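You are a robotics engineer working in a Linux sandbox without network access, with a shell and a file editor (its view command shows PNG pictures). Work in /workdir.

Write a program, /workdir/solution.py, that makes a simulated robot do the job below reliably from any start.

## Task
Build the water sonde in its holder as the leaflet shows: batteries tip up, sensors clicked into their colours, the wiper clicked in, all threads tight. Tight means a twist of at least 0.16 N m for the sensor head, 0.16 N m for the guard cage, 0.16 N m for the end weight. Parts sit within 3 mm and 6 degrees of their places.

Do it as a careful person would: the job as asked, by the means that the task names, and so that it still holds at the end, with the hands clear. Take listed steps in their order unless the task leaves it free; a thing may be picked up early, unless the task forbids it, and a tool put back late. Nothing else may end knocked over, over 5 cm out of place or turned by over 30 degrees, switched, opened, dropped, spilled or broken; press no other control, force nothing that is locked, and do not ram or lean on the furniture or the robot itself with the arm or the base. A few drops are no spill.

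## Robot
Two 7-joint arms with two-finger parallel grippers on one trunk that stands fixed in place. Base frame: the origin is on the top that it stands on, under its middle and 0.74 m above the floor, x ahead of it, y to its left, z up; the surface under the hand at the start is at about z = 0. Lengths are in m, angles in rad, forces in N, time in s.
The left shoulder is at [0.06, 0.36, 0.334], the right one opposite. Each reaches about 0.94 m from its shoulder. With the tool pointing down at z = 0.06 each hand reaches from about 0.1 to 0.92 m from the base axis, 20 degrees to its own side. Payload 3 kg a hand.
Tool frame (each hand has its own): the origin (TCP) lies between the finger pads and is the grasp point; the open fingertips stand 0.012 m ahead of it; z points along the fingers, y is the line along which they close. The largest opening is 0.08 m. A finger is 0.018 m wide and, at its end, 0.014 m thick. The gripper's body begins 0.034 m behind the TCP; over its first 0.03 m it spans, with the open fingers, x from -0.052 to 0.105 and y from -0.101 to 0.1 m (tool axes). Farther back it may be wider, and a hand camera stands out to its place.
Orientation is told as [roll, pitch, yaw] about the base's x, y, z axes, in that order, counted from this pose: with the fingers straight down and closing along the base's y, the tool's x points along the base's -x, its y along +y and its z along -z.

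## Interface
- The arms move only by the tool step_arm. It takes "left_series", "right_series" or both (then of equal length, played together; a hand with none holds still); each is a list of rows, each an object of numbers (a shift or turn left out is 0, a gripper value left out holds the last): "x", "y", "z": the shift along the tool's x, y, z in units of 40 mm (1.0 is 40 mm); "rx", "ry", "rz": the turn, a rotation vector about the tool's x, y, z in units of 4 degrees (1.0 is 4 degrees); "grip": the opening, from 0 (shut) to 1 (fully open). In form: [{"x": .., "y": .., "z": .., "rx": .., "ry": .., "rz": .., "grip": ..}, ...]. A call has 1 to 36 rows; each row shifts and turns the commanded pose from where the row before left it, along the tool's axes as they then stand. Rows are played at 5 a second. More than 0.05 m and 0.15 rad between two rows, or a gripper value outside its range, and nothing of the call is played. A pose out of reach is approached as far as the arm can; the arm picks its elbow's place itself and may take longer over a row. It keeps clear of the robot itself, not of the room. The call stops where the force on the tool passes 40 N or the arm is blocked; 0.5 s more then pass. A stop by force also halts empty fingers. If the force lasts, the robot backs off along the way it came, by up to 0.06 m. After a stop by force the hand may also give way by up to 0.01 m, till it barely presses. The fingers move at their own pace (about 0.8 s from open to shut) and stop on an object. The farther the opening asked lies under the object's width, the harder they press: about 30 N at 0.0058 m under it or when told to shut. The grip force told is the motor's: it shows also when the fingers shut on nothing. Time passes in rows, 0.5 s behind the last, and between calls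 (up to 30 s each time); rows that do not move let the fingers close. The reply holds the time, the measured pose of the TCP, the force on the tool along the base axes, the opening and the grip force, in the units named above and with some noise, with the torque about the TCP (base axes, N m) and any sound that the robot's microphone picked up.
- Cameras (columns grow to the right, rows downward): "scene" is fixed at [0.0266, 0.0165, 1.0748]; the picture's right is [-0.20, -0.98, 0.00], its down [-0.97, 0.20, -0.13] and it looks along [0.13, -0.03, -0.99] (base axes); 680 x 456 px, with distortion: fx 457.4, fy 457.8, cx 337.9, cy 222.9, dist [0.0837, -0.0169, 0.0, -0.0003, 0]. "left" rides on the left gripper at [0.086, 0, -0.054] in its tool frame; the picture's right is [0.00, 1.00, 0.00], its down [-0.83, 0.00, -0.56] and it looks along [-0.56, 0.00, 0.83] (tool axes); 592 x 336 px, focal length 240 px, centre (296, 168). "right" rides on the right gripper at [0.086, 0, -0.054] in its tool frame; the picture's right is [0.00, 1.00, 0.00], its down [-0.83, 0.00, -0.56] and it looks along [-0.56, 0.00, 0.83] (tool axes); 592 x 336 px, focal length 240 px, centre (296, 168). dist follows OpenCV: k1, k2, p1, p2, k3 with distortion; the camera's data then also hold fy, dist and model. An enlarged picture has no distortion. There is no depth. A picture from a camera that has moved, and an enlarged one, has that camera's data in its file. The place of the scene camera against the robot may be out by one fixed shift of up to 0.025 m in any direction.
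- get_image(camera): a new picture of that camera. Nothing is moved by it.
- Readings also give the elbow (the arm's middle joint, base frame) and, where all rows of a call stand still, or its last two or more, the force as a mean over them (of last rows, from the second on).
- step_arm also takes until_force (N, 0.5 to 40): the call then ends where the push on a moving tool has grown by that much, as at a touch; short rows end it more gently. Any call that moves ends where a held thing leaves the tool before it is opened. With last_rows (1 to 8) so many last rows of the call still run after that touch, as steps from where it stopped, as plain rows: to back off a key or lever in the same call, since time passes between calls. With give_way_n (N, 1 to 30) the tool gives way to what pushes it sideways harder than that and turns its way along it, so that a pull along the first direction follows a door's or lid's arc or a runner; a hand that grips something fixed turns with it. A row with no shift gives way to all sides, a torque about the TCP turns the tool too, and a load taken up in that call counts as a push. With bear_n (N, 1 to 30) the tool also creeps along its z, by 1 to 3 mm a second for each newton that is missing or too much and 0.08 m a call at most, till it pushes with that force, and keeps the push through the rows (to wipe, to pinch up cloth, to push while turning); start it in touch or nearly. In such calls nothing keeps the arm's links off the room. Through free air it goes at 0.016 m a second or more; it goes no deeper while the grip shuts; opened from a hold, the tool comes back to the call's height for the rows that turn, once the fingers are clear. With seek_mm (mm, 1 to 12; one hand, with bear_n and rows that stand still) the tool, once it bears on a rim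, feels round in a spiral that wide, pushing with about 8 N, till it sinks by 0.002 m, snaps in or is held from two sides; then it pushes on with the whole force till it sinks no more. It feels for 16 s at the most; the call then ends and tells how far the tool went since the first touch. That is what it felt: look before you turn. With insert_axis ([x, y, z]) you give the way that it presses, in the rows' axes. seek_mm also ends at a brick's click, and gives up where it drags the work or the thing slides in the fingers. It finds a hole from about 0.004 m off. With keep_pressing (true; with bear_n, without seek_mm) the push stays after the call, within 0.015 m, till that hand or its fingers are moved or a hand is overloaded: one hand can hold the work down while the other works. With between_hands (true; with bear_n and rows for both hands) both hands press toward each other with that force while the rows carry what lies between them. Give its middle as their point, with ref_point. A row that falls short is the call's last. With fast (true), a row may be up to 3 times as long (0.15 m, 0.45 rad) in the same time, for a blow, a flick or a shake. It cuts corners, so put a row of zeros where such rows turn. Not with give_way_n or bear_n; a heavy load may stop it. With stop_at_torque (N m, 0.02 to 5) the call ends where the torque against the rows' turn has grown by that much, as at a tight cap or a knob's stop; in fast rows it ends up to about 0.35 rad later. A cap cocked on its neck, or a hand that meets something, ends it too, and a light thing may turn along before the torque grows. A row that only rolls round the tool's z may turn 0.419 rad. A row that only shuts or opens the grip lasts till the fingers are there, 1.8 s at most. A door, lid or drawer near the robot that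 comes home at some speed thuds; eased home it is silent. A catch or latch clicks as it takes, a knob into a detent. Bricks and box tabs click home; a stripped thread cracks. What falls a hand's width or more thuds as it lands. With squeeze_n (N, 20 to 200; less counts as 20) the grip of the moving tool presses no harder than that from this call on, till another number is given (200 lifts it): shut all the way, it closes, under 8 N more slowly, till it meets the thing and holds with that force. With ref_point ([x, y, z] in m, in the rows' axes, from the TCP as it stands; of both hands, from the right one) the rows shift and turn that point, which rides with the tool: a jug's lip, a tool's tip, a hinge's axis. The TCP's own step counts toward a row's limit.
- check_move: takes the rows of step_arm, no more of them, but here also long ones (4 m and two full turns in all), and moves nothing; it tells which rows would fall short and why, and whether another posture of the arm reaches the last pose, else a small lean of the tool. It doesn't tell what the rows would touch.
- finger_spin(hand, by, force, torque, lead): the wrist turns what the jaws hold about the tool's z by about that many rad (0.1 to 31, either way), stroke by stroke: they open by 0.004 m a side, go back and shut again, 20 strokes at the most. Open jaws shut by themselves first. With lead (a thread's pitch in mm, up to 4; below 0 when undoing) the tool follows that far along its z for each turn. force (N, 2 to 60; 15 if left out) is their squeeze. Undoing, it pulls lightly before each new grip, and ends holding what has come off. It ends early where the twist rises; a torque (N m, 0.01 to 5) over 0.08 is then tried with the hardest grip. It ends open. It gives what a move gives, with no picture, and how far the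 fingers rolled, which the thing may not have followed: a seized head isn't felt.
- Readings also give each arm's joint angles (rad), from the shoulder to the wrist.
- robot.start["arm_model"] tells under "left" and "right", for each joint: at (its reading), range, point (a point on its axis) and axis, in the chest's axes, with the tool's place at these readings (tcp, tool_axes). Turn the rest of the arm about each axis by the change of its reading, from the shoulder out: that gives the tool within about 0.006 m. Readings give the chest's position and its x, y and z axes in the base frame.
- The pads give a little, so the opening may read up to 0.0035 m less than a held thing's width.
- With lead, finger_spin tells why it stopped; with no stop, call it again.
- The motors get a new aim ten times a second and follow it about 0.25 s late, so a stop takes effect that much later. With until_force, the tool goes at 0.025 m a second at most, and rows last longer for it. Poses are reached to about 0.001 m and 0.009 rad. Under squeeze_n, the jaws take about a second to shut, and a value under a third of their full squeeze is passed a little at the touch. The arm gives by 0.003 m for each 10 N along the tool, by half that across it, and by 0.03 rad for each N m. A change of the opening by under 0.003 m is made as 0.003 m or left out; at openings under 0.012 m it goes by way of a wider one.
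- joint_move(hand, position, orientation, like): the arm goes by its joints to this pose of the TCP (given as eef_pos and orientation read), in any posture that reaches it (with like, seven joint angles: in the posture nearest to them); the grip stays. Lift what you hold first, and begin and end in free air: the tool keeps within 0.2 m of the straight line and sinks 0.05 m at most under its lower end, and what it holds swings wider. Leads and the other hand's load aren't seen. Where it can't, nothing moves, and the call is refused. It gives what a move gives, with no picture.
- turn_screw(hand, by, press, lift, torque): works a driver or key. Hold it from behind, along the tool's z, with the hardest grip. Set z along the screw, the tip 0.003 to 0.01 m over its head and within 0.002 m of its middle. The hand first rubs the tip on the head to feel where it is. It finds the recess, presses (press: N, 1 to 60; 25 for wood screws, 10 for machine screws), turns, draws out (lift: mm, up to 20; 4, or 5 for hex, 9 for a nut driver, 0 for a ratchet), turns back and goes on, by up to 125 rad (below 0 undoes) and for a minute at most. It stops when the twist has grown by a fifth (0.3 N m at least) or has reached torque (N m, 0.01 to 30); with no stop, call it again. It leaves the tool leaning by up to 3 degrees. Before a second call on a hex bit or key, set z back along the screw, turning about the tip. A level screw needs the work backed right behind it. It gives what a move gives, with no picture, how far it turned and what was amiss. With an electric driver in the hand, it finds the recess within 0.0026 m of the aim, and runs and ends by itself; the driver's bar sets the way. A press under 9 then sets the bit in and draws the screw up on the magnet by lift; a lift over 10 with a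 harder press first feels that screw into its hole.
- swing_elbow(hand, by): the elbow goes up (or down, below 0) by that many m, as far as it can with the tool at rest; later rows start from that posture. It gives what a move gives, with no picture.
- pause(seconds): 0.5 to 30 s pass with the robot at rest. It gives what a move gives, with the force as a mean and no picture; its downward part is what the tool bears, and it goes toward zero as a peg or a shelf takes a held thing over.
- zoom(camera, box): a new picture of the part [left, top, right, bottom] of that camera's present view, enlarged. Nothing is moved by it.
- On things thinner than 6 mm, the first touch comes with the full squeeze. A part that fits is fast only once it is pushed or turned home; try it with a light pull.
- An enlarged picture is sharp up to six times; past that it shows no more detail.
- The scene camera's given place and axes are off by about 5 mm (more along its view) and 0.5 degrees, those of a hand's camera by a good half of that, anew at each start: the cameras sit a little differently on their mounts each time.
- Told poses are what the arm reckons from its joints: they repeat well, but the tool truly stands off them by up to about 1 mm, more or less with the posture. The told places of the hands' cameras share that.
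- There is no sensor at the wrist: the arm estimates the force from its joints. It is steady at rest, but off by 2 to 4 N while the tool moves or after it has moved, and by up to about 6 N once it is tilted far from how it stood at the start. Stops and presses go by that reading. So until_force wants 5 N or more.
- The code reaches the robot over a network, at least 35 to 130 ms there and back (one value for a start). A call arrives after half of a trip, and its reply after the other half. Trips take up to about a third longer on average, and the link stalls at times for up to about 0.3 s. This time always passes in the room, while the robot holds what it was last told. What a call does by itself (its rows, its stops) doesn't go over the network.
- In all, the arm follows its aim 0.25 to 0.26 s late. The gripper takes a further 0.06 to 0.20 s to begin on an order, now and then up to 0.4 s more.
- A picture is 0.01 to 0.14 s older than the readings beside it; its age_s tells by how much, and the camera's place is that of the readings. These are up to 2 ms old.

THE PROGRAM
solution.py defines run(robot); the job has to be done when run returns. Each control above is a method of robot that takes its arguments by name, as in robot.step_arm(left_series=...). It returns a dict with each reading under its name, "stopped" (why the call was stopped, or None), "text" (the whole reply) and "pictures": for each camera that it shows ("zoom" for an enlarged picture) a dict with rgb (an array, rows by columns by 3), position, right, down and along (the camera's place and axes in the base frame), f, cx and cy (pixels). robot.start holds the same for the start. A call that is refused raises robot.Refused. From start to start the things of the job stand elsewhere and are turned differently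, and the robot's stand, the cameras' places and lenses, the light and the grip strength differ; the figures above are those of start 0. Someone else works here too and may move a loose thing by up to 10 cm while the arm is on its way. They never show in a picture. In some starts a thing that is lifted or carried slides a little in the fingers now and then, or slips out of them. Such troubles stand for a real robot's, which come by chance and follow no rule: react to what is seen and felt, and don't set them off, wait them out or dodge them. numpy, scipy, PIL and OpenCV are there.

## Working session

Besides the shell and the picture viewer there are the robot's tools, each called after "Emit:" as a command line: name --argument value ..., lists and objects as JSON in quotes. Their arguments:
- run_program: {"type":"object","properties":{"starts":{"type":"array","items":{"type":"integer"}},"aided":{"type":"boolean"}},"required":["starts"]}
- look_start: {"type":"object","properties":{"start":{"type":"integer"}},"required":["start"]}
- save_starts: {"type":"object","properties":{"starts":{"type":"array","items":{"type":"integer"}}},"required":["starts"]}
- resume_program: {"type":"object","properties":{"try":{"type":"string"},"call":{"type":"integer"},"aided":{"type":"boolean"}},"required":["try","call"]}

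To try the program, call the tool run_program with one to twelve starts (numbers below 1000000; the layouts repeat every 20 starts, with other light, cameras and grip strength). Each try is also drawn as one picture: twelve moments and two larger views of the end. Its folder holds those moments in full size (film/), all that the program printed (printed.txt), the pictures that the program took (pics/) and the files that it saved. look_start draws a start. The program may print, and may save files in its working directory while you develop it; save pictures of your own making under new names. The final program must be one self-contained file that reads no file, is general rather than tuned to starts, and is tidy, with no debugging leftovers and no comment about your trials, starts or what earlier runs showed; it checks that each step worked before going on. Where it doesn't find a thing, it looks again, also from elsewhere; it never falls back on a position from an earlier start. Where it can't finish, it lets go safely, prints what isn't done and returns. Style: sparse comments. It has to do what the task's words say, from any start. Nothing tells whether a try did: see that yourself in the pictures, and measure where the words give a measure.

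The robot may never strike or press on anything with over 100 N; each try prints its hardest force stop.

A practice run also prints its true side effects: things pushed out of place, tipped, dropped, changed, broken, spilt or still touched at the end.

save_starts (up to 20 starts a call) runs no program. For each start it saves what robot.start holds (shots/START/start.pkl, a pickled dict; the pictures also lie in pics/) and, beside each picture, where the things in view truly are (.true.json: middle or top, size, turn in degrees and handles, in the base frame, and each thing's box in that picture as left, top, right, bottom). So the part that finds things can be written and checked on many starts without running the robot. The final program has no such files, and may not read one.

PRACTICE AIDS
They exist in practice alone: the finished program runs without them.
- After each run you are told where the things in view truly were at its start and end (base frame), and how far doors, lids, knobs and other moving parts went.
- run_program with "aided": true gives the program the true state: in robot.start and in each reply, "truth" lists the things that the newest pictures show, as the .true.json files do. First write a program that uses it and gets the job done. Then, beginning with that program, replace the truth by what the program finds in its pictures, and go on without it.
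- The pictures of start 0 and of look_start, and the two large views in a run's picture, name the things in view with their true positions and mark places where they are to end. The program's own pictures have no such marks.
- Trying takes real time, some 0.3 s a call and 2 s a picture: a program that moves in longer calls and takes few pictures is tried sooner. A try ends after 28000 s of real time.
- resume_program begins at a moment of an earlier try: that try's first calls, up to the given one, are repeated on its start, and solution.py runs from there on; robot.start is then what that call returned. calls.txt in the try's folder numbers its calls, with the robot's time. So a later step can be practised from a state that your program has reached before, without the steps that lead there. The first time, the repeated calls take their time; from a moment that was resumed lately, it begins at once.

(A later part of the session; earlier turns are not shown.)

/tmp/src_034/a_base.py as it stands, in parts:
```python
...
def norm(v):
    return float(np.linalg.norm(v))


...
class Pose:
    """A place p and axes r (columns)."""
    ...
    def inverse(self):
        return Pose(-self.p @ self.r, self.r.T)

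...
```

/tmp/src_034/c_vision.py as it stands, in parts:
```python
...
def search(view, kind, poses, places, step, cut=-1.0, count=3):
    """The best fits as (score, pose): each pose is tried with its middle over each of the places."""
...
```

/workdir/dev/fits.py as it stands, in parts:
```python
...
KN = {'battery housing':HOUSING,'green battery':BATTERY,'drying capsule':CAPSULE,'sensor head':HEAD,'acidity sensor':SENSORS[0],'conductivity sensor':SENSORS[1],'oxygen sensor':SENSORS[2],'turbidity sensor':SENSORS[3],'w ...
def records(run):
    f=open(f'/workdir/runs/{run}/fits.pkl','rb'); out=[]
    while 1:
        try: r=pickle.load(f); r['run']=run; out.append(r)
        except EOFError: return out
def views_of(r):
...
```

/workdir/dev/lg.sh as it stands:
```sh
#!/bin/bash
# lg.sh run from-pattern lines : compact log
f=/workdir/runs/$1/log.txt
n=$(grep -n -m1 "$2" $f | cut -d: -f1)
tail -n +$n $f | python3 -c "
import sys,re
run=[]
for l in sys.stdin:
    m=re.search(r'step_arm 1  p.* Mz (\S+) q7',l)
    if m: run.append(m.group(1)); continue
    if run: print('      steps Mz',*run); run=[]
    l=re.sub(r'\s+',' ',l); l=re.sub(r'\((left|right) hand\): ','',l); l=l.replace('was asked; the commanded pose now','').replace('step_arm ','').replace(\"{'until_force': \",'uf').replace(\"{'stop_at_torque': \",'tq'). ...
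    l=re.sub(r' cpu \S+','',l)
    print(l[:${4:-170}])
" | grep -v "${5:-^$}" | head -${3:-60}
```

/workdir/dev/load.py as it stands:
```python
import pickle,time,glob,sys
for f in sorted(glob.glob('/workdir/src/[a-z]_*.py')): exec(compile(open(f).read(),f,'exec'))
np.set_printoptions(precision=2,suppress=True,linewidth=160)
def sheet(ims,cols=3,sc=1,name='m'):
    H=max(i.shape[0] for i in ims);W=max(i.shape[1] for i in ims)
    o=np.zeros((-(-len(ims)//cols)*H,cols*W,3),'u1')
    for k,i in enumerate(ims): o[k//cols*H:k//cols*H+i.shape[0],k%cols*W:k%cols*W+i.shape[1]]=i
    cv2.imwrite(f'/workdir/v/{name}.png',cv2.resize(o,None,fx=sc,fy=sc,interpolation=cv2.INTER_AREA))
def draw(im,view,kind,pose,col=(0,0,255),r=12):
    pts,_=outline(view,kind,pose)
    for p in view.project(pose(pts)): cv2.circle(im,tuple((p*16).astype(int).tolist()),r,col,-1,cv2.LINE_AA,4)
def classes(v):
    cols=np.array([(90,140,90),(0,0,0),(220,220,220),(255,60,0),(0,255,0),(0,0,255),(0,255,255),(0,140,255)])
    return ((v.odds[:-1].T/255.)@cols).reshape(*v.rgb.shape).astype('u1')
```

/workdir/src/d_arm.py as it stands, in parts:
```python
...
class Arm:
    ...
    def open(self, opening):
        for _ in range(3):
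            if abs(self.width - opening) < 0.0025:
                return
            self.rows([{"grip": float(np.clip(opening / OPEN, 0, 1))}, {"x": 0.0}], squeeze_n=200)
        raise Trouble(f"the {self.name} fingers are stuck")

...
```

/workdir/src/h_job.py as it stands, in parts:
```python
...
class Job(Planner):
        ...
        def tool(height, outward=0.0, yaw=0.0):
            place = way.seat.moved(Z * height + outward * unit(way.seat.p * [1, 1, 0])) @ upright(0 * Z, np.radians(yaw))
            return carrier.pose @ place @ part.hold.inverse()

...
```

Emit:
run_program --starts '[117,113,105,111,116,121,129,122]' --aided true

```text
start 117: the program ran to its end; ended at 1254 s after 685 calls; force stops 1, the hardest at 40 N; side effects: none; picture: runs/035_start117/film.png
truly, at the start (base frame, m): battery housing middle [0.495, 0.216, 0.037], turned -106.0 degrees; green battery middle [0.277, 0.24, 0.025], turned 157.0 degrees; green battery middle [0.29, 0.327, 0.025], turned -5.0 degrees; green battery middle [0.314, 0.158, 0.025], turned 38.0 degrees; green battery middle [0.4, 0.415, 0.025], turned 147.0 degrees; drying capsule middle [0.374, 0.231, 0.036], turned -96.0 degrees; sensor head middle [0.233, 0.143, 0.029], turned -111.0 degrees; acidity sensor middle [0.387, -0.195, 0.032], turned -70.0 degrees; conductivity sensor middle [0.455, -0.218, 0.036], turned -70.0 degrees; oxygen sensor middle [0.403, -0.237, 0.04], turned -70.0 degrees; turbidity sensor middle [0.44, -0.176, 0.044], turned -70.0 degrees; wiper middle [0.529, -0.045, 0.006], turned -161.0 degrees; guard cage middle [0.119, -0.097, 0.029], turned 111.0 degrees; end weight middle [0.536, -0.373, 0.01], turned 28.0 degrees; cell block middle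 [0.378, 0.276, 0.012], turned -96.0 degrees; leaflet middle [0.692, 0.02, 0.133], turned -92.0 degrees
truly, at the end (base frame, m): battery housing middle [0.38, 0.05, 0.045], turned -89.0 degrees; sensor head middle [0.38, 0.05, 0.099], turned -164.0 degrees; acidity sensor middle [0.364, 0.045, 0.144], turned 50.0 degrees; conductivity sensor middle [0.385, 0.034, 0.148], turned 112.0 degrees; oxygen sensor middle [0.396, 0.055, 0.152], turned -25.0 degrees; turbidity sensor middle [0.375, 0.066, 0.156], turned -25.0 degrees; wiper middle [0.38, 0.05, 0.164], turned 17.0 degrees; guard cage middle [0.38, 0.05, 0.165], turned 151.0 degrees; end weight middle [0.38, 0.05, 0.218], turned 93.0 degrees
The sonde is built.

start 113: the program ran to its end; ended at 1320 s after 680 calls; force stops 0; side effects: none; picture: runs/035_start113/film.png
truly, at the start (base frame, m): battery housing middle [0.408, -0.051, 0.037], turned -125.0 degrees; green battery middle [0.155, 0.243, 0.025], turned -85.0 degrees; green battery middle [0.433, 0.088, 0.025], turned 76.0 degrees; green battery middle [0.359, 0.186, 0.025], turned -163.0 degrees; green battery middle [0.158, -0.017, 0.025], turned -143.0 degrees; drying capsule middle [0.256, 0.175, 0.036], turned -87.0 degrees; sensor head middle [0.323, 0.071, 0.029], turned 82.0 degrees; acidity sensor middle [0.142, -0.194, 0.032], turned -70.0 degrees; conductivity sensor middle [0.21, -0.218, 0.036], turned -70.0 degrees; oxygen sensor middle [0.157, -0.237, 0.04], turned -70.0 degrees; turbidity sensor middle [0.195, -0.175, 0.044], turned -70.0 degrees; wiper middle [0.428, -0.186, 0.006], turned 151.0 degrees; guard cage middle [0.381, -0.349, 0.029], turned -125.0 degrees; end weight middle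 [0.34, -0.17, 0.01], turned -65.0 degrees; leaflet middle [0.591, 0.033, 0.133], turned -89.0 degrees; sample bottle middle [0.66, -0.47, 0.068], turned -107.0 degrees
truly, at the end (base frame, m): battery housing middle [0.28, -0.05, 0.045], turned -179.0 degrees; sensor head middle [0.28, -0.05, 0.099], turned 92.0 degrees; acidity sensor middle [0.28, -0.034, 0.144], turned -37.0 degrees; conductivity sensor middle [0.263, -0.05, 0.148], turned 38.0 degrees; oxygen sensor middle [0.28, -0.067, 0.152], turned -143.0 degrees; turbidity sensor middle [0.296, -0.05, 0.156], turned 9.0 degrees; wiper middle [0.28, -0.05, 0.164], turned 92.0 degrees; guard cage middle [0.28, -0.05, 0.165], turned 46.0 degrees; end weight middle [0.28, -0.05, 0.218], turned -65.0 degrees
Trying again: the battery left the left hand.
The sonde is built.

start 105: the program ran to its end; ended at 1228 s after 670 calls; force stops 0; side effects: none; picture: runs/035_start105/film.png
truly, at the start (base frame, m): battery housing middle [0.364, 0.329, 0.037], turned -157.0 degrees; green battery middle [0.399, 0.557, 0.025], turned 156.0 degrees; green battery middle [0.411, 0.254, 0.025], turned -157.0 degrees; green battery middle [0.482, 0.215, 0.025], turned -100.0 degrees; green battery middle [0.162, 0.495, 0.025], turned -36.0 degrees; drying capsule middle [0.505, 0.406, 0.036], turned -82.0 degrees; sensor head middle [0.312, 0.044, 0.029], turned 70.0 degrees; acidity sensor middle [0.371, -0.045, 0.032], turned -106.0 degrees; conductivity sensor middle [0.412, -0.104, 0.036], turned -106.0 degrees; oxygen sensor middle [0.358, -0.088, 0.04], turned -106.0 degrees; turbidity sensor middle [0.424, -0.06, 0.044], turned -106.0 degrees; wiper middle [0.208, 0.072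, 0.006], turned -132.0 degrees; guard cage middle [0.274, -0.293, 0.029], turned 117.0 degrees; end weight middle [0.252, -0.075, 0.01], turned 128.0 degrees; leaflet middle [0.686, 0.044, 0.133], turned -91.0 degrees; cell block middle [0.499, 0.451, 0.012], turned -82.0 degrees
truly, at the end (base frame, m): battery housing middle [0.38, 0.15, 0.045], turned 179.0 degrees; green battery middle [0.395, 0.15, 0.073], turned -160.0 degrees; drying capsule middle [0.38, 0.15, 0.079], turned -147.0 degrees; sensor head middle [0.38, 0.15, 0.099], turned 44.0 degrees; acidity sensor middle [0.392, 0.161, 0.144], turned 63.0 degrees; conductivity sensor middle [0.368, 0.162, 0.148], turned 31.0 degrees; oxygen sensor middle [0.368, 0.138, 0.152], turned 14.0 degrees; wiper middle [0.38, 0.15, 0.164], turned -139.0 degrees; guard cage middle [0.38, 0.15, 0.165], turned 164.0 degrees; end weight middle [0.38, 0.15, 0.218], turned 157.0 degrees
Trying again: the battery left the left hand.
The sonde is built.

start 111: the program ran to its end; ended at 1304 s after 728 calls; force stops 1, the hardest at 52 N; side effects: none; picture: runs/035_start111/film.png
truly, at the start (base frame, m): battery housing middle [0.196, 0.054, 0.037], turned -114.0 degrees; green battery middle [0.185, 0.177, 0.025], turned -135.0 degrees; green battery middle [0.245, 0.191, 0.025], turned -47.0 degrees; green battery middle [0.584, 0.142, 0.025], turned -50.0 degrees; green battery middle [0.464, 0.149, 0.025], turned -109.0 degrees; drying capsule middle [0.37, 0.135, 0.036], turned -90.0 degrees; sensor head middle [0.261, -0.12, 0.029], turned 153.0 degrees; acidity sensor middle [0.224, -0.355, 0.032], turned -63.0 degrees; conductivity sensor middle [0.295, -0.369, 0.036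], turned -63.0 degrees; oxygen sensor middle [0.245, -0.395, 0.04], turned -63.0 degrees; turbidity sensor middle [0.274, -0.329, 0.044], turned -63.0 degrees; wiper middle [0.469, -0.358, 0.006], turned -173.0 degrees; guard cage middle [0.508, -0.101, 0.029], turned 70.0 degrees; end weight middle [0.336, -0.25, 0.01], turned 174.0 degrees; leaflet middle [0.682, -0.097, 0.133], turned -91.0 degrees; sample bottle middle [0.76, -0.52, 0.068], turned -107.0 degrees
truly, at the end (base frame, m): battery housing middle [0.38, -0.1, 0.045], turned -180.0 degrees; green battery middle [0.395, -0.1, 0.073], turned 162.0 degrees; green battery middle [0.364, -0.1, 0.073], turned -169.0 degrees; sensor head middle [0.38, -0.1, 0.099], turned -180.0 degrees; acidity sensor middle [0.363, -0.1, 0.144], turned 87.0 degrees; conductivity sensor middle [0.38, -0.117, 0.148], turned 162.0 degrees; oxygen sensor middle [0.396, -0.1, 0.152], turned -62.0 degrees; turbidity sensor middle [0.38, -0.084, 0.156], turned 22.0 degrees; wiper middle [0.541, -0.049, 0.006], turned -39.0 degrees; guard cage middle [0.562, -0.122, 0.029], turned 3.0 degrees; end weight middle [0.336, -0.25, 0.01], turned 174.0 degrees
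Trying again: the wiper does not go in.
Trying again: the wiper does not go in.
Trying again: the wiper is not in its seat.
Trying again: no hand can get at the wiper.
Trying again: no hand can get at the wiper.
Trying again: no hand can get at the wiper.
Trying again: no hand can get at the wiper.
Trying again: no hand can get at the wiper.
Trying again: no hand can get at the wiper.
Trying again: no hand can get at the wiper.
Stopped: the wiper could not be fitted.
Not done: wiper, guard cage, end weight.

start 116: the program ran to its end; ended at 1082 s after 628 calls; force stops 0; side effects: none; picture: runs/035_start116/film.png
truly, at the start (base frame, m): battery housing middle [0.455, 0.181, 0.037], turned 134.0 degrees; green battery middle [0.264, 0.23, 0.025], turned 24.0 degrees; green battery middle [0.277, 0.086, 0.025], turned 117.0 degrees; green battery middle [0.29, 0.309, 0.025], turned -74.0 degrees; green battery middle [0.383, 0.182, 0.025], turned 173.0 degrees; drying capsule middle [0.388, 0.28, 0.036], turned -90.0 degrees; sensor head middle [0.225, 0.011, 0.029], turned -64.0 degrees; acidity sensor middle [0.428, -0.22, 0.032], turned -95.0 degrees; conductivity sensor middle [0.48, -0.269, 0.036], turned -95.0 degrees; oxygen sensor middle [0.424, -0.265, 0.04], turned -95.0 degrees; turbidity sensor middle [0.484, -0.225, 0.044], turned -95.0 degrees; wiper middle [0.304, -0.238, 0.006], turned 88.0 degrees; guard cage middle [0.46, -0.02, 0.029], turned -160.0 degrees; end weight middle [0.349, -0.14, 0.01], turned 64.0 degrees; sensor block middle [0.452, -0.267, 0.015], turned -95.0 degrees; leaflet middle [0.688, 0.026, 0.133], turned -89.0 degrees
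truly, at the end (base frame, m): battery housing middle [0.38, 0.05, 0.045], turned 91.0 degrees; sensor head middle [0.38, 0.05, 0.099], turned -43.0 degrees; acidity sensor middle [0.392, 0.039, 0.144], turned -3.0 degrees; conductivity sensor middle [0.391, 0.062, 0.148], turned -49.0 degrees; oxygen sensor middle [0.368, 0.061, 0.152], turned -71.0 degrees; turbidity sensor middle [0.369, 0.038, 0.156], turned -123.0 degrees; wiper middle [0.38, 0.05, 0.164], turned -46.0 degrees; guard cage middle [0.38, 0.05, 0.165], turned -178.0 degrees; end weight middle [0.38, 0.05, 0.218], turned 145.0 degrees
The sonde is built.

start 121: the program ran to its end; ended at 1150 s after 618 calls; force stops 0; side effects: none; picture: runs/035_start121/film.png
truly, at the start (base frame, m): battery housing middle [0.381, 0.078, 0.037], turned -158.0 degrees; green battery middle [0.361, 0.345, 0.025], turned -70.0 degrees; green battery middle [0.468, -0.167, 0.025], turned -174.0 degrees; green battery middle [0.348, 0.295, 0.025], turned 109.0 degrees; green battery middle [0.315, 0.111, 0.025], turned -42.0 degrees; drying capsule middle [0.501, 0.137, 0.036], turned -87.0 degrees; sensor head middle [0.248, -0.107, 0.029], turned 7.0 degrees; acidity sensor middle [0.353, -0.271, 0.032], turned -96.0 degrees; conductivity sensor middle [0.404, -0.322, 0.036], turned -96.0 degrees; oxygen sensor middle [0.348, -0.316, 0.04], turned -96.0 degrees; turbidity sensor middle [0.408, -0.277, 0.044], turned -96.0 degrees; wiper middle [0.438, -0.533, 0.006], turned -71.0 degrees; guard cage middle [0.168, -0.222, 0.029], turned -164.0 degrees; end weight middle [0.512, -0.336, 0.01], turned -59.0 degrees; sensor block middle [0.376, -0.319, 0.015], turned -96.0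 degrees; cell block middle [0.498, 0.182, 0.012], turned -87.0 degrees
truly, at the end (base frame, m): battery housing middle [0.38, -0.1, 0.045], turned -180.0 degrees; sensor head middle [0.38, -0.1, 0.099], turned 29.0 degrees; acidity sensor middle [0.394, -0.092, 0.144], turned 173.0 degrees; conductivity sensor middle [0.372, -0.086, 0.148], turned 9.0 degrees; oxygen sensor middle [0.365, -0.108, 0.152], turned 23.0 degrees; turbidity sensor middle [0.388, -0.115, 0.156], turned 38.0 degrees; wiper middle [0.38, -0.1, 0.164], turned -151.0 degrees; guard cage middle [0.38, -0.1, 0.165], turned 75.0 degrees; end weight middle [0.38, -0.1, 0.218], turned 112.0 degrees
The sonde is built.

start 129: the program ran to its end; ended at 1236 s after 703 calls; force stops 0; side effects: none; picture: runs/035_start129/film.png
truly, at the start (base frame, m): battery housing middle [0.451, 0.158, 0.037], turned 52.0 degrees; green battery middle [0.516, 0.364, 0.025], turned 16.0 degrees; green battery middle [0.364, 0.189, 0.025], turned -114.0 degrees; green battery middle [0.499, 0.323, 0.025], turned -152.0 degrees; green battery middle [0.298, 0.289, 0.025], turned -61.0 degrees; drying capsule middle [0.414, 0.253, 0.036], turned -76.0 degrees; sensor head middle [0.235, 0.07, 0.029], turned 35.0 degrees; acidity sensor middle [0.392, -0.125, 0.032], turned -96.0 degrees; conductivity sensor middle [0.443, -0.176, 0.036], turned -96.0 degrees; oxygen sensor middle [0.387, -0.17, 0.04], turned -96.0 degrees; turbidity sensor middle [0.447, -0.131, 0.044], turned -96.0 degrees; wiper middle [0.145, -0.222, 0.006], turned 123.0 degrees; guard cage middle [0.503, -0.023, 0.029], turned -141.0 degrees; end weight middle [0.372, -0.41, 0.01], turned 0.0 degrees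; leaflet middle [0.687, 0.077, 0.133], turned -87.0 degrees; sample bottle middle [0.76, -0.37, 0.068], turned -107.0 degrees
truly, at the end (base frame, m): battery housing middle [0.38, 0.05, 0.045], turned 1.0 degrees; sensor head middle [0.38, 0.05, 0.099], turned 46.0 degrees; acidity sensor middle [0.391, 0.062, 0.144], turned 160.0 degrees; conductivity sensor middle [0.368, 0.061, 0.148], turned 130.0 degrees; oxygen sensor middle [0.368, 0.038, 0.152], turned 40.0 degrees; wiper middle [0.38, 0.05, 0.164], turned -135.0 degrees; guard cage middle [0.38, 0.05, 0.165], turned 102.0 degrees; end weight middle [0.38, 0.05, 0.218], turned 31.0 degrees
Trying again: the guard cage has its plain end down.
The sonde is built.

start 122: the program ran to its end; ended at 1161 s after 604 calls; force stops 0; side effects: none; picture: runs/035_start122/film.png
truly, at the start (base frame, m): battery housing middle [0.409, 0.059, 0.037], turned -65.0 degrees; green battery middle [0.133, 0.111, 0.025], turned 10.0 degrees; green battery middle [0.307, 0.175, 0.025], turned -95.0 degrees; green battery middle [0.34, 0.133, 0.025], turned -35.0 degrees; green battery middle [0.403, 0.159, 0.025], turned 26.0 degrees; drying capsule middle [0.297, 0.32, 0.036], turned -97.0 degrees; sensor head middle [0.106, 0.189, 0.029], turned 84.0 degrees; acidity sensor middle [0.249, -0.183, 0.032], turned -100.0 degrees; conductivity sensor middle [0.296, -0.237, 0.036], turned -100.0 degrees; oxygen sensor middle [0.241, -0.227, 0.04], turned -100.0 degrees; turbidity sensor middle [0.304, -0.193, 0.044], turned -100.0 degrees; wiper middle [0.276, -0.348, 0.006], turned -89.0 degrees; guard cage middle [0.405, -0.124, 0.029], turned 94.0 degrees; end weight middle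 [0.108, 0.045, 0.01], turned -169.0 degrees; leaflet middle [0.586, 0.078, 0.133], turned -88.0 degrees; sample bottle middle [0.66, -0.37, 0.068], turned -107.0 degrees
truly, at the end (base frame, m): battery housing middle [0.28, 0.05, 0.045], turned 1.0 degrees; green battery middle [0.265, 0.05, 0.073], turned -17.0 degrees; sensor head middle [0.28, 0.05, 0.099], turned 16.0 degrees; acidity sensor middle [0.296, 0.055, 0.144], turned 64.0 degrees; conductivity sensor middle [0.275, 0.066, 0.148], turned 118.0 degrees; turbidity sensor middle [0.285, 0.034, 0.156], turned 21.0 degrees; wiper middle [0.28, 0.05, 0.164], turned -164.0 degrees; guard cage middle [0.28, 0.05, 0.165], turned -44.0 degrees; end weight middle [0.28, 0.05, 0.218], turned -138.0 degrees
The sonde is built.
```

```bash
cd /workdir && bash dev/lg.sh 035_start111 "build wiper" 75 200 REFUSED 2>/dev/null; grep -n "passed its" runs/035_start111/log.txt | cut -c1-200
```

```text
[429 827s] build wiper 
[429 827s] plan_pick wiper right end [ 471.4 -366.2 13.2] yaw 97 cost 0.56 q [-0. 0.1 -0. 2.7 0. 0.4 -1.7](0.0, (0, 0, 0), 0.02) 
[438 845s] best wiper 0.75 [ 477.5 -402.6 4.8] up 0 
[438 845s] fit 64 wiper 0.45 moved [ 0.2 -0.7 0. ] err [ 1. 1. -0.1] tilt 88.7/88 yaw -171/-173 
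[442 854s] hand_over right wiper 
[442 854s] plan_handover right wiper left end [ 387. -201. 222.1] yaw -146 cost 0.51 q [ 1.1 0.1 -0. 2.3 -0.1 0.3 -1.4] giver [-0.2 0.1 0.2 2.5 0.8 1.4 -2.7] 
[452 870s] held 66 wiper 0.52 0.52 0 hold [38.7 -0.2 7.9] d [-1.3 -0.2 -0.5] deg [ 0.2 -0.2 0.2] err [ 0.2 -0.4 1. ] tilt 28.5/28 yaw -146/-145 
[464 892s] held 67 wiper 0.29 0.33 1 hold [ 0.3 0.2 94.4] d [ 0.3 0.2 -0.6] deg [-0.1 0.2 -0. ] err [0.6 0.2 2. ] tilt 0.2/0 yaw -180/-178 
[464 892s] fit 67 sensor head 0.70 moved [ 0.4 0. -0. ] err [-0.1 -0.6 0.4] tilt 0.0/0 yaw -179/-180 
[467 897s] held 68 wiper 0.39 0.51 1 hold [ 7.5 -0. 94.7] d [ 7.5 -0. -0.3] deg [-0. 4.5 -0. ] err [ 3.8 -0.3 1.7] tilt 4.5/0 yaw -179/-178 
[467 897s] fit 68 sensor head 0.77 moved [-0.2 -0.2 0. ] err [-0.3 -0.8 0.4] tilt 0.0/0 yaw -179/-180 
[469 900s] l 8 uf8} p [ 379.6 -101. 224.8] F [ 2.3 -0.5 0.4] Mz 0.01 q7 -2.229 w 0.0129 g 27.1 row 5 TOUCH  l 
[471 901s] held 69 wiper 0.33 0.45 1 hold [ 8.1 0.1 94.4] d [ 8.1 0.1 -0.6] deg [-0. 4.9 -0. ] err [ 3.2 -0.2 2. ] tilt 0.4/3 yaw -179/-178 
[471 901s] fit 69 sensor head 0.77 moved [ 0.1 -0.2 0. ] err [-0.2 -1. 0.4] tilt 0.0/0 yaw -179/-180 
[474 905s] l 9 uf8} p [ 379.5 -100.7 224.9] F [2.4 0.7 1.2] Mz 0.03 q7 -2.231 w 0.0129 g 27.3 row 6 TOUCH  l 
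[480 911s] l 8 uf8} p [ 382.5 -101.3 224.6] F [ 1.3 -0.2 1.1] Mz -0.1 q7 -2.234 w 0.0129 g 26.9 row 5 TOUCH  l 
[485 916s] l 8 uf8} p [ 378.7 -100.6 224.8] F [1.8 0. 0.3] Mz -0.03 q7 -2.229 w 0.0129 g 27.2 row 5 TOUCH  l 
[491 922s] l 9 uf8} p [ 379.4 -102.5 224.8] F [1.7 0.3 1.4] Mz 0.11 q7 -2.222 w 0.0129 g 26.9 row 5 TOUCH  l 
[495 926s] l 8 uf8} p [380.9 -99.3 224.3] F [ 2.3 -0.4 -0.3] Mz -0.15 q7 -2.234 w 0.0129 g 27.1 row 5 TOUCH  l 
[500 931s] l 8 uf8} p [ 383.6 -101.5 224.1] F [ 2.1 -0.4 0.6] Mz 0.18 q7 -2.243 w 0.0129 g 27.1 row 5 TOUCH  l 
[503 934s] l 8 uf8} p [ 376.2 -101. 224.4] F [ 1.4 -0.5 -0.8] Mz -0.06 q7 -2.213 w 0.0129 g 26.7 row 5 TOUCH  l 
[509 940s] l 8 uf8} p [ 386. -101.3 224.5] F [ 1.3 -0.2 -1.6] Mz -0.13 q7 -2.227 w 0.0129 g 27.0 row 5 TOUCH  l 
[515 946s] l 8 uf8} p [ 374. -101.5 224.2] F [ 2.5 -0.9 1. ] Mz 0.01 q7 -2.227 w 0.0126 g 27.5 row 5 TOUCH  l 
[516 947s] !! TROUBLE in insert : the wiper does not go in 
[520 951s] held 70 wiper 0.27 0.31 3 hold [-0.1 0.1 95.4] d [-0.1 0.1 0.4] deg [-0.1 -0. -0. ] err [-5.4 -0.6 0.5] tilt 0.2/7 yaw -180/-175 
[520 951s] fit 70 sensor head 0.72 moved [-0.2 0.2 0. ] err [-0.4 -0.8 0.4] tilt 0.0/0 yaw -179/-180 
[522 954s] l 16 uf8} p [ 380.4 -101.2 281. ] F [ 0.4 -0.2 0.2] Mz 0.0 q7 -2.159 w 0.0129 g 27.3 row 8 TOUCH  l 
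[522 954s] !! TROUBLE in insert : the wiper does not go in 
[526 958s] held 71 wiper 0.27 0.33 7 hold [-6.7 -0.2 95.5] d [-6.7 -0.2 0.5] deg [ 0.1 -4.1 -0. ] err [-13.4 -0.1 -0.8] tilt 4.2/15 yaw -180/-172 
[526 958s] fit 71 sensor head 0.67 moved [-0.1 -0. 0. ] err [-0.4 -0.8 0.4] tilt 0.0/0 yaw 180/-180 
[529 963s] held 72 wiper 0.19 0.32 3 hold [15.6 0.2 93.2] d [15.6 0.2 -1.8] deg [-0.1 9.5 -0. ] err [-3.3 -0. 0.1] tilt 13.7/20 yaw -180/-172 
[529 963s] fit 72 sensor head 0.13 moved [-0.8 1.3 -0. ] err [ 5.7 0.5 -1.6] tilt 0.0/5 yaw 180/-180 
[534 969s] l 9 uf8} p [ 380. -101.2 228.8] F [ 1. -0.6 0.4] Mz -0.04 q7 -2.299 w 0.0129 g 27.0 row 5 TOUCH  l 
[536 970s] held 73 wiper 0.24 0.26 3 hold [15.1 -0.1 93.3] d [15.1 -0.1 -1.7] deg [0. 9.2 0. ] err [-4.2 -0.7 1. ] tilt 0.4/8 yaw 180/-172 
[536 970s] fit 73 sensor head 0.09 moved [-0.2 1.8 0. ] err [11.4 1. -2.6] tilt 0.0/8 yaw 180/-180 
[541 976s] l 10 uf8} p [ 380.4 -100.8 218.1] F [1.3 0.4 0.4] Mz 0.14 q7 -2.299 w 0.0129 g 27.0 row 9 TOUCH  l 
[542 977s] l 2 p [ 379.7 -100.3 218. ] F [ 0.7 -0.6 -0.4] Mz 0.07 q7 -2.299 w 0.0199 g 0.1 thud 
[548 989s] !! TROUBLE in touch_top : the wiper is not in its seat 
[548 989s] find_on_thread wiper 
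[548 989s] search wiper 
[555 1004s] best wiper 0.00 
[558 1009s] best wiper 0.00 
[558 1009s] survey 
[578 1036s] best block 0.95 [370.9 178.4 0. ] up 1 
[578 1036s] best block 0.63 [ 275.6 -380.8 0. ] up 1 
[578 1036s] best guard cage 0.51 [ 568.1 -171.7 29. ] up 0 
[578 1036s] best end weight 0.83 [ 336.4 -250.7 0. ] up 1 
[578 1036s] best wiper 0.68 [511. -86.2 4.8] up 0 
[578 1036s] best guard cage 0.50 [561.4 -73.3 29. ] up 0 
[598 1072s] best guard cage 0.60 [559.4 -71.7 29. ] up 0 
[598 1072s] best guard cage 0.60 [559.4 -71.7 29. ] up 0 
[598 1072s] !! TROUBLE in plan_pick : no hand can get at the wiper 
[598 1072s] !! TROUBLE in plan_pick : no hand can get at the guard cage 
[598 1072s] find_on_thread wiper 
[598 1072s] search wiper 
[601 1082s] best wiper 0.40 [512.8 -86. 4.8] up 0 
[604 1087s] best wiper 0.51 [508.9 -82.6 4.8] up 0 
[604 1087s] survey 
[644 1144s] best block 0.96 [370.7 178.6 0. ] up 1 
[644 1144s] best block 0.82 [ 271.9 -384. 0. ] up 1 
[644 1144s] best guard cage 0.55 [ 564.8 -169.7 29. ] up 0 
[644 1144s] best end weight 0.93 [ 340. -252.9 0. ] up 1 
[644 1144s] best wiper 0.72 [513.7 -85.7 4.8] up 0 
[644 1144s] best guard cage 0.61 [559.8 -71.4 29. ] up 0 
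[644 1144s] !! TROUBLE in plan_pick : no hand can get at the wiper 
[644 1144s] !! TROUBLE in plan_pick : no hand can get at the guard cage 
[644 1144s] find_on_thread wiper 
[644 1144s] search wiper 
[647 1164s] best wiper 0.36 [508.9 -85.7 4.8] up 0 
[650 1169s] best wiper 0.55 [509.7 -82.9 4.8] up 0 
[650 1169s] survey 
[707 1246s] best block 0.95 [372. 177.2 0. ] up 1 
[707 1246s] best block 0.88 [ 271.3 -382.4 0. ] up 1 
[707 1246s] best guard cage 0.62 [559.6 -71.2 29. ] up 0 
[707 1246s] best end weight 0.91 [ 339.8 -252.7 0. ] up 1 
51:[100 174s]     r step_arm 15 {'until_force': 8} p [ 380.3 -100.    94.2] F [-0.1  1.8 -0.6] Mz 0.28 q7 0.679 w 0.0399 g 0.0 row 12 (right hand): the force on the tool passed its limit   
```

```bash
cd /workdir && cat dev/f4.py dev/fits.py dev/f13.py; python3 - <<'E'
exec(open('/workdir/dev/fits.py').read())
ims=[]
for run,pics in (('035_start111',(67,68,71)),('034_start116',(76,83,84))):
    for r in records(run):
        if r['pic'] in pics and 'tool' in r:
            v=views_of(r)[0]; im=v.rgb[...,::-1].copy(); draw(im,v,KN[r['kind']],Pose(*r['after']),r=8); ims.append(im[:,120:480])
sheet(ims,3,1.25)
E
```

```text
exec(open('/workdir/dev/fits.py').read())
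run=sys.argv[1]; want=[int(a) for a in sys.argv[2:]]; ims=[]
for r in records(run):
    if r['pic'] in want and 'tool' in r:
        for v in views_of(r):
            k=KN[r['kind']]; px=v.project(Pose(*r['before'])(k.skin)); lo=np.maximum(px.min(0)-25,0).astype(int); hi=np.minimum(px.max(0)+25,v.size).astype(int)
            s=int(max(1,min(600//(hi[1]-lo[1]),400//(hi[0]-lo[0]))))
            im=cv2.resize(v.rgb[lo[1]:hi[1],lo[0]:hi[0],::-1].copy(),None,fx=s,fy=s,interpolation=cv2.INTER_CUBIC)
            for key,col in (('before',(0,255,255)),('after',(0,0,255))):
                pose=Pose(*r[key]); pts,_=outline(v,k,pose)
                for p in (v.project(pose(pts))-lo+.5)*s-.5: cv2.circle(im,tuple((p*16).astype(int).tolist()),20,col,-1,cv2.LINE_AA,4)
            cv2.putText(im,str(r['pic']),(5,20),0,.7,(255,0,255),2); ims.append(im)
sheet(ims,4,1.0)
exec(open('/workdir/dev/load.py').read())
KN = {'battery housing':HOUSING,'green battery':BATTERY,'drying capsule':CAPSULE,'sensor head':HEAD,'acidity sensor':SENSORS[0],'conductivity sensor':SENSORS[1],'oxygen sensor':SENSORS[2],'turbidity sensor':SENSORS[3],'wiper':WIPER,'guard cage':CAGE,'end weight':WEIGHT,'holder':HOLDER}
def records(run):
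    f=open(f'/workdir/runs/{run}/fits.pkl','rb'); out=[]
    while 1:
        try: r=pickle.load(f); r['run']=run; out.append(r)
        except EOFError: return out
def views_of(r):
    pics=sorted(glob.glob(f"/workdir/runs/{r['run']}/pics/*_zoom.png"),key=lambda s:int(s.split('/')[-1].split('_')[0]))
    n=len(r['views']); out=[]
    for k,(p,R,f,c,scr) in enumerate(r['views']):
        rgb=cv2.imread(pics[r['pic']-n+k])[...,::-1].copy()
        v=View(rgb,Pose(p,R),f,c)
        for so,pp,rr in scr:
            sol=[]
            for t,ce,ha in so:
                s=object.__new__(Drum if t=='Drum' else Box); s.centre,s.half=ce,ha; sol.append(s)
            v.screens.append((sol,Pose(pp,rr)))
        out.append(v)
    return out
import pickle,numpy as np,collections
D=pickle.load(open('/tmp/bench0.pkl','rb'))+pickle.load(open('/tmp/bench1.pkl','rb'))
def match(m): return np.sqrt(m[:,3])*np.exp(-(m[:,2]/.6)**2)
def rims(h,cap=6,fl=1.,prior=0.):
    m=h['m']
    if m is None: return 0
    g=np.where(m[:,1]>.5,-99,np.round(m[:,0])); v=match(m); S=prior*.3;W=prior
    for u in np.unique(g):
        w=min((g==u).sum(),cap)/cap*(fl if u==-99 else 1); S+=w*v[g==u].mean(); W+=w
    return S/W
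def bad(h): return np.hypot(*h['e'][:2])>1.8 or abs(h['e'][2])>3
def ev(name,f,margin,pen=0.,show=False):
    c=collections.Counter()
    for d in D:
        s=np.array([f(h)-pen*(abs(h['d'][2])/5+abs(h['dt'])/5) for h in d['H']]); s[0]+=margin; h=d['H'][s.argmax()]
        if bad(h):
            c[d['case']]+=1
            if show and (d['case']==0 or show>1): print(d['run'],d['pic'],d['kind'],d['case'],round(d['s'],1),round(d['t'],1),s.argmax(),h['e'].round(1),s.max().round(2),s[0].round(2))
    print(name,margin,pen,'still',c[0],'slid',c[1],end=' | ')
if __name__=='__main__':
  print(len(D)//2,'oracle',collections.Counter(d['case'] for d in D if all(bad(h) for h in d['H'])))
  for name,f in dict(share=lambda h:h['share'],rims6=rims,rims12=lambda h:rims(h,12),rims6fl2=lambda h:rims(h,6,2),rimsP=lambda h:rims(h,6,1,1.),mix=lambda h:(rims(h)+h['share'])/2).items():
    for m,p in ((.04,0),(.1,0),(0,.03),(.03,.03),(0,.06)): ev(name,f,m,p)
    print()
```

View /workdir/v/m.png

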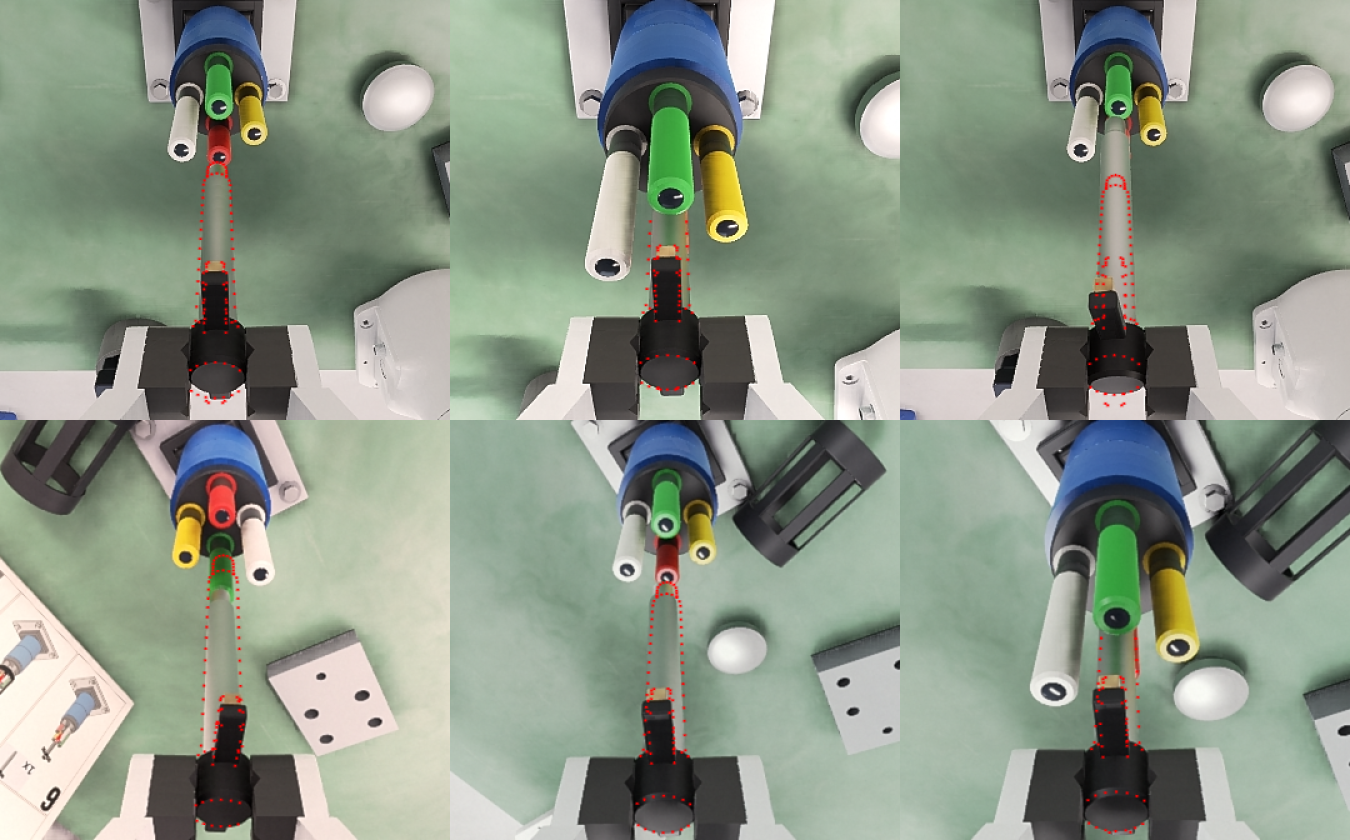

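```bash
cd /workdir && cat > dev/f15.py <<'E'
# in-hand estimate against nominal hold, per kind and gauge number
exec(open('/workdir/dev/fits.py').read())
import collections,re
rows=collections.defaultdict(list)
for d in sorted(sum((glob.glob('/workdir/runs/'+g) for g in sys.argv[1:]),[])):
    run=d.split('/')[-1]; last=None; sh={}
    for l in open(d+'/log.txt'):
        m=re.search(r'held (\d+) .*? (0\.\d+) (0\.\d+) \d+ hold',l)
        if m: sh[int(m[1])]=(float(m[2]),float(m[3]))
    for r in records(run):
        if 'tool' not in r: continue
        k=KN[r['kind']]; tool=Pose(*r['tool']); B=Pose(*r['before']); A=Pose(*r['after'])
        if len(r['views'])>1: last=None; continue
        if last and last[0]==r['kind'] and r['pic']==last[1]+1: n=last[2]+1; nom=last[3]
        else: n=0; nom=tool.inverse()@B
        last=(r['kind'],r['pic'],n,nom); N=tool@nom
        T=[x for x in r['truth'] or [] if KN.get(x['name']) is k]
        if not T: continue
        c=np.array(min(T,key=lambda x:norm(N(k.middle)-x['centre']))['centre'])
        en,ef=[(P(k.middle)-c)@tool.r*1e3 for P in (N,A)]
        rows[r['kind'][-6:],min(n,2)].append((*en,*ef))
        if n<2 and (norm(A.p-N.p)>.003 or norm(en)>2.6): print(run,r['pic'],r['kind'],n,'nom',en.round(1),'fit',ef.round(1),'foot moved',((A.p-N.p)@tool.r*1e3).round(1),sh.get(r['pic']))
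for key in sorted(rows):
    a=np.array(rows[key]); print(key,len(a),'nom mean',a[:,:3].mean(0).round(1),'sd',a[:,:3].std(0).round(1),' fit mean',a[:,3:].mean(0).round(1),'sd',a[:,3:].std(0).round(1))
E
python3 dev/f15.py '033_*' '034_*' '035_*'
```

```text
033_start100 52 green battery 0 nom [ 0.8 -0.3  1.3] fit [-0.3 -0.3 -1.1] foot moved [-1.8 -0.1 -2.4] (0.75, 0.75)
033_start100 92 end weight 0 nom [-2.6  0.3  0.1] fit [-2.6  0.3  0.9] foot moved [-0.4  0.   0.8] (0.51, 0.52)
033_start100 93 end weight 1 nom [-2.6  0.   0.6] fit [-0.5  0.1  4.3] foot moved [3.  0.1 3.6] (0.5, 0.6)
033_start102 81 wiper 0 nom [ 1.5 -0.5 -2.2] fit [ 1.  -0.6 -1.5] foot moved [-1.1 -0.3  0.7] (0.41, 0.41)
033_start102 82 wiper 1 nom [ 1.8  0.2 -2.4] fit [ 1.2 -0.1 -3.4] foot moved [-1.  -0.5 -1. ] (0.49, 0.55)
033_start103 46 green battery 0 nom [ 1.6 -0.3  1.8] fit [ 0.5 -0.3 -0.6] foot moved [-1.9 -0.1 -2.4] (0.89, 0.89)
033_start103 47 green battery 1 nom [ 1.6 -0.4  1.2] fit [ 0.2 -0.3 -0.8] foot moved [-2.3  0.  -2.1] (0.84, 0.86)
033_start103 60 oxygen sensor 0 nom [-0.9  0.8 -0.4] fit [-2.5  0.2  3.6] foot moved [-2.9 -0.9  4. ] (0.2, 0.48)
033_start103 61 oxygen sensor 1 nom [-1.5 -0.4  0. ] fit [-2.8 -1.   3.3] foot moved [-2.4 -0.8  3.3] (0.58, 0.58)
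033_start106 78 oxygen sensor 1 nom [ 0.2  0.5 -0.7] fit [-2.2  0.   4.4] foot moved [-4.8 -0.7  5. ] (0.5, 0.6)
033_start107 75 guard cage 1 nom [-0.3 -0.2 -2.9] fit [-0.3 -0.3 -1.2] foot moved [-0.2 -0.2  1.7] (0.83, 0.83)
033_start107 82 end weight 1 nom [-0.8  0.1 -3.9] fit [-0.4  0.1 -1.6] foot moved [ 0.6 -0.   2.3] (0.53, 0.71)
033_start108 85 guard cage 1 nom [-0.4  0.4  1.7] fit [-0.3  0.6 -1.2] foot moved [-0.3  0.2 -3. ] (0.78, 0.78)
033_start110 71 guard cage 0 nom [ 1.1  0.3 -2.4] fit [ 0.8  0.3 -1.5] foot moved [-0.6 -0.   0.8] (0.73, 0.73)
033_start111 42 green battery 0 nom [ 1.1 -0.6 -0.6] fit [-0.5 -0.4 -1.8] foot moved [-3.3  0.3 -0.6] (0.46, 0.57)
034_start114 66 wiper 0 nom [ 0.9 -0.4 -3. ] fit [ 1.9 -0.4 -3.1] foot moved [ 2.   0.  -0.1] (0.29, 0.34)
034_start114 67 wiper 1 nom [ 0.5 -0.7 -2.7] fit [ 5.1 -0.9 -2.7] foot moved [ 9.2 -0.2 -0.2] (0.42, 0.59)
034_start115 72 wiper 0 nom [ 1.   0.7 -2.6] fit [ 1.3  0.6 -1.7] foot moved [ 0.5 -0.2  0.9] (0.42, 0.47)
034_start115 73 wiper 1 nom [ 1.2  0.5 -3.1] fit [ 2.8  0.3 -2.2] foot moved [ 3.1 -0.3  0.9] (0.49, 0.53)
034_start115 78 guard cage 0 nom [2.5 0.4 0.7] fit [ 2.4  0.3 -1.1] foot moved [ 0.  -0.1 -1.7] (0.57, 0.58)
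034_start116 76 wiper 0 nom [ 0.4 -0.5 -0.1] fit [ 7.8  0.4 -1.8] foot moved [14.8  1.5 -2.2] (0.21, 0.37)
034_start116 77 wiper 1 nom [0.7 0.  0.2] fit [ 8.2  0.8 -0.9] foot moved [14.9  1.5 -1.7] (0.41, 0.48)
034_start119 62 turbidity sensor 1 nom [-0.1 -0.2 -0.2] fit [ 1.1 -0.1 -2.1] foot moved [ 2.3  0.2 -1.9] (0.8, 0.8)
035_start105 50 green battery 0 nom [-0.3  0.3  1.7] fit [-1.4  0.4 -0.8] foot moved [-1.8  0.1 -2.5] (0.85, 0.85)
035_start111 46 green battery 1 nom [-1.1  0.3  1.2] fit [1.  0.6 0.5] foot moved [ 4.2  0.3 -0.8] (0.64, 0.77)
035_start111 68 wiper 1 nom [-0.   0.4 -1.6] fit [ 3.8  0.4 -1.7] foot moved [ 7.5 -0.  -0.3] (0.39, 0.51)
035_start116 47 green battery 0 nom [-0.3 -0.1 -3. ] fit [-1.2 -0.2 -0.7] foot moved [-1.6 -0.2  2.3] (0.87, 0.87)
035_start116 48 green battery 1 nom [ 0.2  0.1 -2.9] fit [-0.3 -0.  -0.4] foot moved [-1.1 -0.2  2.5] (0.78, 0.78)
035_start121 83 end weight 0 nom [-3.2  0.2 -0.1] fit [-2.8  0.2  1.7] foot moved [ 0.1 -0.1  1.8] (0.53, 0.53)
035_start121 84 end weight 1 nom [-3.3 -0.5  0.1] fit [-3.  -0.5  1.6] foot moved [-0.  -0.   1.5] (0.53, 0.56)
035_start129 69 turbidity sensor 0 nom [ 0.7  0.2 -2.6] fit [ 0.8  0.4 -0.7] foot moved [-0.1  0.3  1.9] (0.72, 0.72)
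035_start129 70 turbidity sensor 1 nom [ 1.1 -0.1 -2.7] fit [ 2.  -0.  -1.6] foot moved [1.5 0.1 1.1] (0.84, 0.84)
('apsule', 0) 30 nom mean [ 0.1 -0.1  0. ] sd [0.5 0.5 0.4]  fit mean [-0.3 -0.  -0.4] sd [0.5 0.4 0.6]
('apsule', 1) 30 nom mean [ 0.2 -0.1  0.1] sd [0.6 0.5 0.4]  fit mean [-0.2 -0.  -0.3] sd [0.6 0.5 0.5]
('attery', 0) 117 nom mean [ 0.1 -0.1  0.9] sd [0.6 0.4 0.9]  fit mean [-0.6 -0.  -0.3] sd [0.5 0.4 0.5]
('attery', 1) 117 nom mean [ 0.2 -0.   0.8] sd [0.6 0.4 0.9]  fit mean [-0.4 -0.  -0.3] sd [0.5 0.5 0.5]
('attery', 2) 9 nom mean [0.1 0.1 1.1] sd [0.6 0.5 0.7]  fit mean [-0.1  0.1 -0.1] sd [0.6 0.6 0.9]
('d cage', 0) 32 nom mean [ 0.2  0.1 -0.5] sd [0.8 0.3 1.2]  fit mean [ 0.2  0.2 -0.9] sd [0.6 0.3 0.5]
('d cage', 1) 32 nom mean [ 0.1 -0.  -0.5] sd [0.8 0.4 1.2]  fit mean [ 0.1  0.  -0.8] sd [0.6 0.4 0.5]
('ousing', 0) 30 nom mean [0.2 0.1 0. ] sd [0.7 0.3 0.5]  fit mean [-0.   0.1 -0.9] sd [0.5 0.3 0.4]
('ousing', 1) 30 nom mean [ 0.2 -0.1  0.1] sd [0.7 0.3 0.5]  fit mean [ 0.1 -0.1 -0.9] sd [0.6 0.5 0.5]
('ousing', 2) 15 nom mean [0.  0.2 0.6] sd [0.6 0.3 0.6]  fit mean [ 0.2  0.4 -0.7] sd [0.4 0.3 0.4]
('r head', 0) 28 nom mean [0.  0.  0.4] sd [0.4 0.3 0.7]  fit mean [-0.4  0.  -0.1] sd [0.3 0.4 0.3]
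('r head', 1) 28 nom mean [0.1 0.1 0.3] sd [0.5 0.4 0.7]  fit mean [-0.3  0.  -0.1] sd [0.4 0.5 0.5]
('sensor', 0) 107 nom mean [0.3 0.1 0.1] sd [0.7 0.4 0.8]  fit mean [ 0.2  0.  -0.2] sd [0.7 0.5 0.7]
('sensor', 1) 107 nom mean [0.3 0.  0.1] sd [0.6 0.4 0.8]  fit mean [ 0.3 -0.1 -0.4] sd [0.7 0.5 0.9]
('sensor', 2) 5 nom mean [ 0.3 -0.1  0.2] sd [0.7 0.2 0.2]  fit mean [ 0.5 -0.3 -0.5] sd [0.6 0.4 0.8]
('weight', 0) 23 nom mean [-0.2  0.1 -0. ] sd [1.  0.3 0.6]  fit mean [-0.4  0.1 -0.5] sd [0.9 0.3 0.9]
('weight', 1) 23 nom mean [-0.2  0.1 -0. ] sd [1.  0.3 1. ]  fit mean [-0.2  0.1 -0.5] sd [0.8 0.3 1.3]
('weight', 2) 3 nom mean [ 0.1 -0.3 -1.8] sd [0.7 0.3 1.8]  fit mean [-0.  -0.3 -1.7] sd [0.2 0.4 0.4]
('wiper', 0) 26 nom mean [ 0.2 -0.2 -0.7] sd [0.8 0.6 1.1]  fit mean [ 0.4 -0.2 -1.4] sd [1.7 0.6 0.9]
('wiper', 1) 26 nom mean [ 0.2 -0.2 -0.9] sd [0.8 0.6 1. ]  fit mean [ 1.  -0.2 -1.6] sd [2.  0.6 1. ]
('wiper', 2) 11 nom mean [-3.6  0.1 -0.8] sd [4.9 0.8 1.4]  fit mean [-1.3  0.  -1.2] sd [4.8 0.7 1.3]
```

```bash
cd /workdir && cat dev/f11.py; python3 dev/f11.py '0[23]*' 2>&1 | tail -30 | cut -c1-170
```

```text
exec(open('/workdir/dev/fits.py').read())
import os
for run in sorted(os.path.basename(d) for pat in sys.argv[1:] for d in glob.glob(f'runs/{pat}')):
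    out=[]
    for r in records(run):
        if 'tool' not in r: continue
        k=KN[r['kind']]; T=[x for x in r['truth'] or [] if x['name']==r['kind']]
        if not T: continue
        b=Pose(*r['before']); x=min(T,key=lambda x:norm(b(k.middle)-x['centre'])); e=(np.array(x['centre'])-b(k.middle))*1e3
        dt=x['tilt']-np.degrees(angle(b.axis,Z))
        if abs(e).max()>2.2 or abs(dt)>3: out.append(f"{r['pic']}:{r['kind'][:9]} {np.round(e,1)} t{dt:.0f}")
    print(run,*out,sep=' | ')
Traceback (most recent call last):
  File "/workdir/dev/f11.py", line 5, in <module>
    for r in records(run):
             ~~~~~~~^^^^^
  File "<string>", line 4, in records
FileNotFoundError: [Errno 2] No such file or directory: '/workdir/runs/020_start16/fits.pkl'
```

```bash
cd /workdir && python3 dev/f11.py $(ls -d runs/*/fits.pkl | cut -d/ -f2 | grep -v "^03[345]") 2>&1 | grep "|" | cut -c1-330
```

```text
022_start6 | 36:battery h [-1.   1.2 -0. ] t3 | 38:battery h [-0.1  1.9  1.1] t4
022_start9 | 41:battery h [-1.6 -1.6  1.3] t4 | 73:battery h [-1.3 -0.2 -0.2] t4 | 77:battery h [-1.2 -0.1 -0.5] t3
023_start1 | 34:drying ca [-0.1  4.3 -1.9] t6 | 54:sensor he [-0.  -0.3 -2.4] t-0
024_start1 | 38:green bat [0.2 2.3 0.3] t4 | 51:sensor he [-0.  -0.2 -8.1] t-0
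024_start6 | 44:drying ca [-2.6  2.8 -1. ] t5 | 53:green bat [ 2.   0.6 -0.5] t4 | 57:green bat [-0.7  1.5 -0.1] t4
024_start9 | 43:drying ca [-2.3 -0.1 -0.2] t5 | 59:sensor he [-0.6 -0.9 -7.8] t-0 | 65:sensor he [-0.2 -1.2 -0.6] t3
025_start1 | 38:green bat [ 0.1  2.1 -0.3] t5 | 73:wiper [-3.2 -1.3 -0.4] t5 | 74:wiper [-2.8 -1.8  1.4] t3 | 75:wiper [-4.4 -2.9  1.7] t7 | 76:wiper [-5.7 -2.4 -0.1] t8 | 77:wiper [-19.2  -3.1   5.9] t28 | 78:wiper [-15.   -4.9   7.5] t23
025_start9 | 77:wiper [ 2.3  2.  -1.5] t1 | 78:wiper [2.  2.8 1.7] t3 | 81:wiper [ 0.9 -2.1 -2.6] t3 | 89:wiper [-4.3 -2.3 -0.6] t6 | 90:wiper [-3.4 -1.8 -1.3] t4 | 91:wiper [-2.7 -2.   1.2] t4 | 92:wiper [-2.8 -4.1  1.7] t6 | 93:wiper [-2.2 -3.  -1. ] t5 | 94:wiper [-2.2 -3.  -1.1] t4 | 95:wiper [-2.  -3.4  0.8] t5 | 103:wiper 
029_start0 | 48:green bat [-0.  -0.6 -2.4] t2
029_start1 | 42:green bat [ 0.7 -0.1  2.3] t1 | 47:green bat [0.9 1.1 0.2] t4
029_start9 | 63:acidity s [-0.5 -0.4 -2.3] t-0 | 70:oxygen se [-1.3 -1.   3.4] t3 | 82:guard cag [-0.6  0.6 -0.9] t76 | 83:guard cag [-0.2  0.1 -1.4] t179 | 84:guard cag [ 0.3 -0.2 -1. ] t180
```

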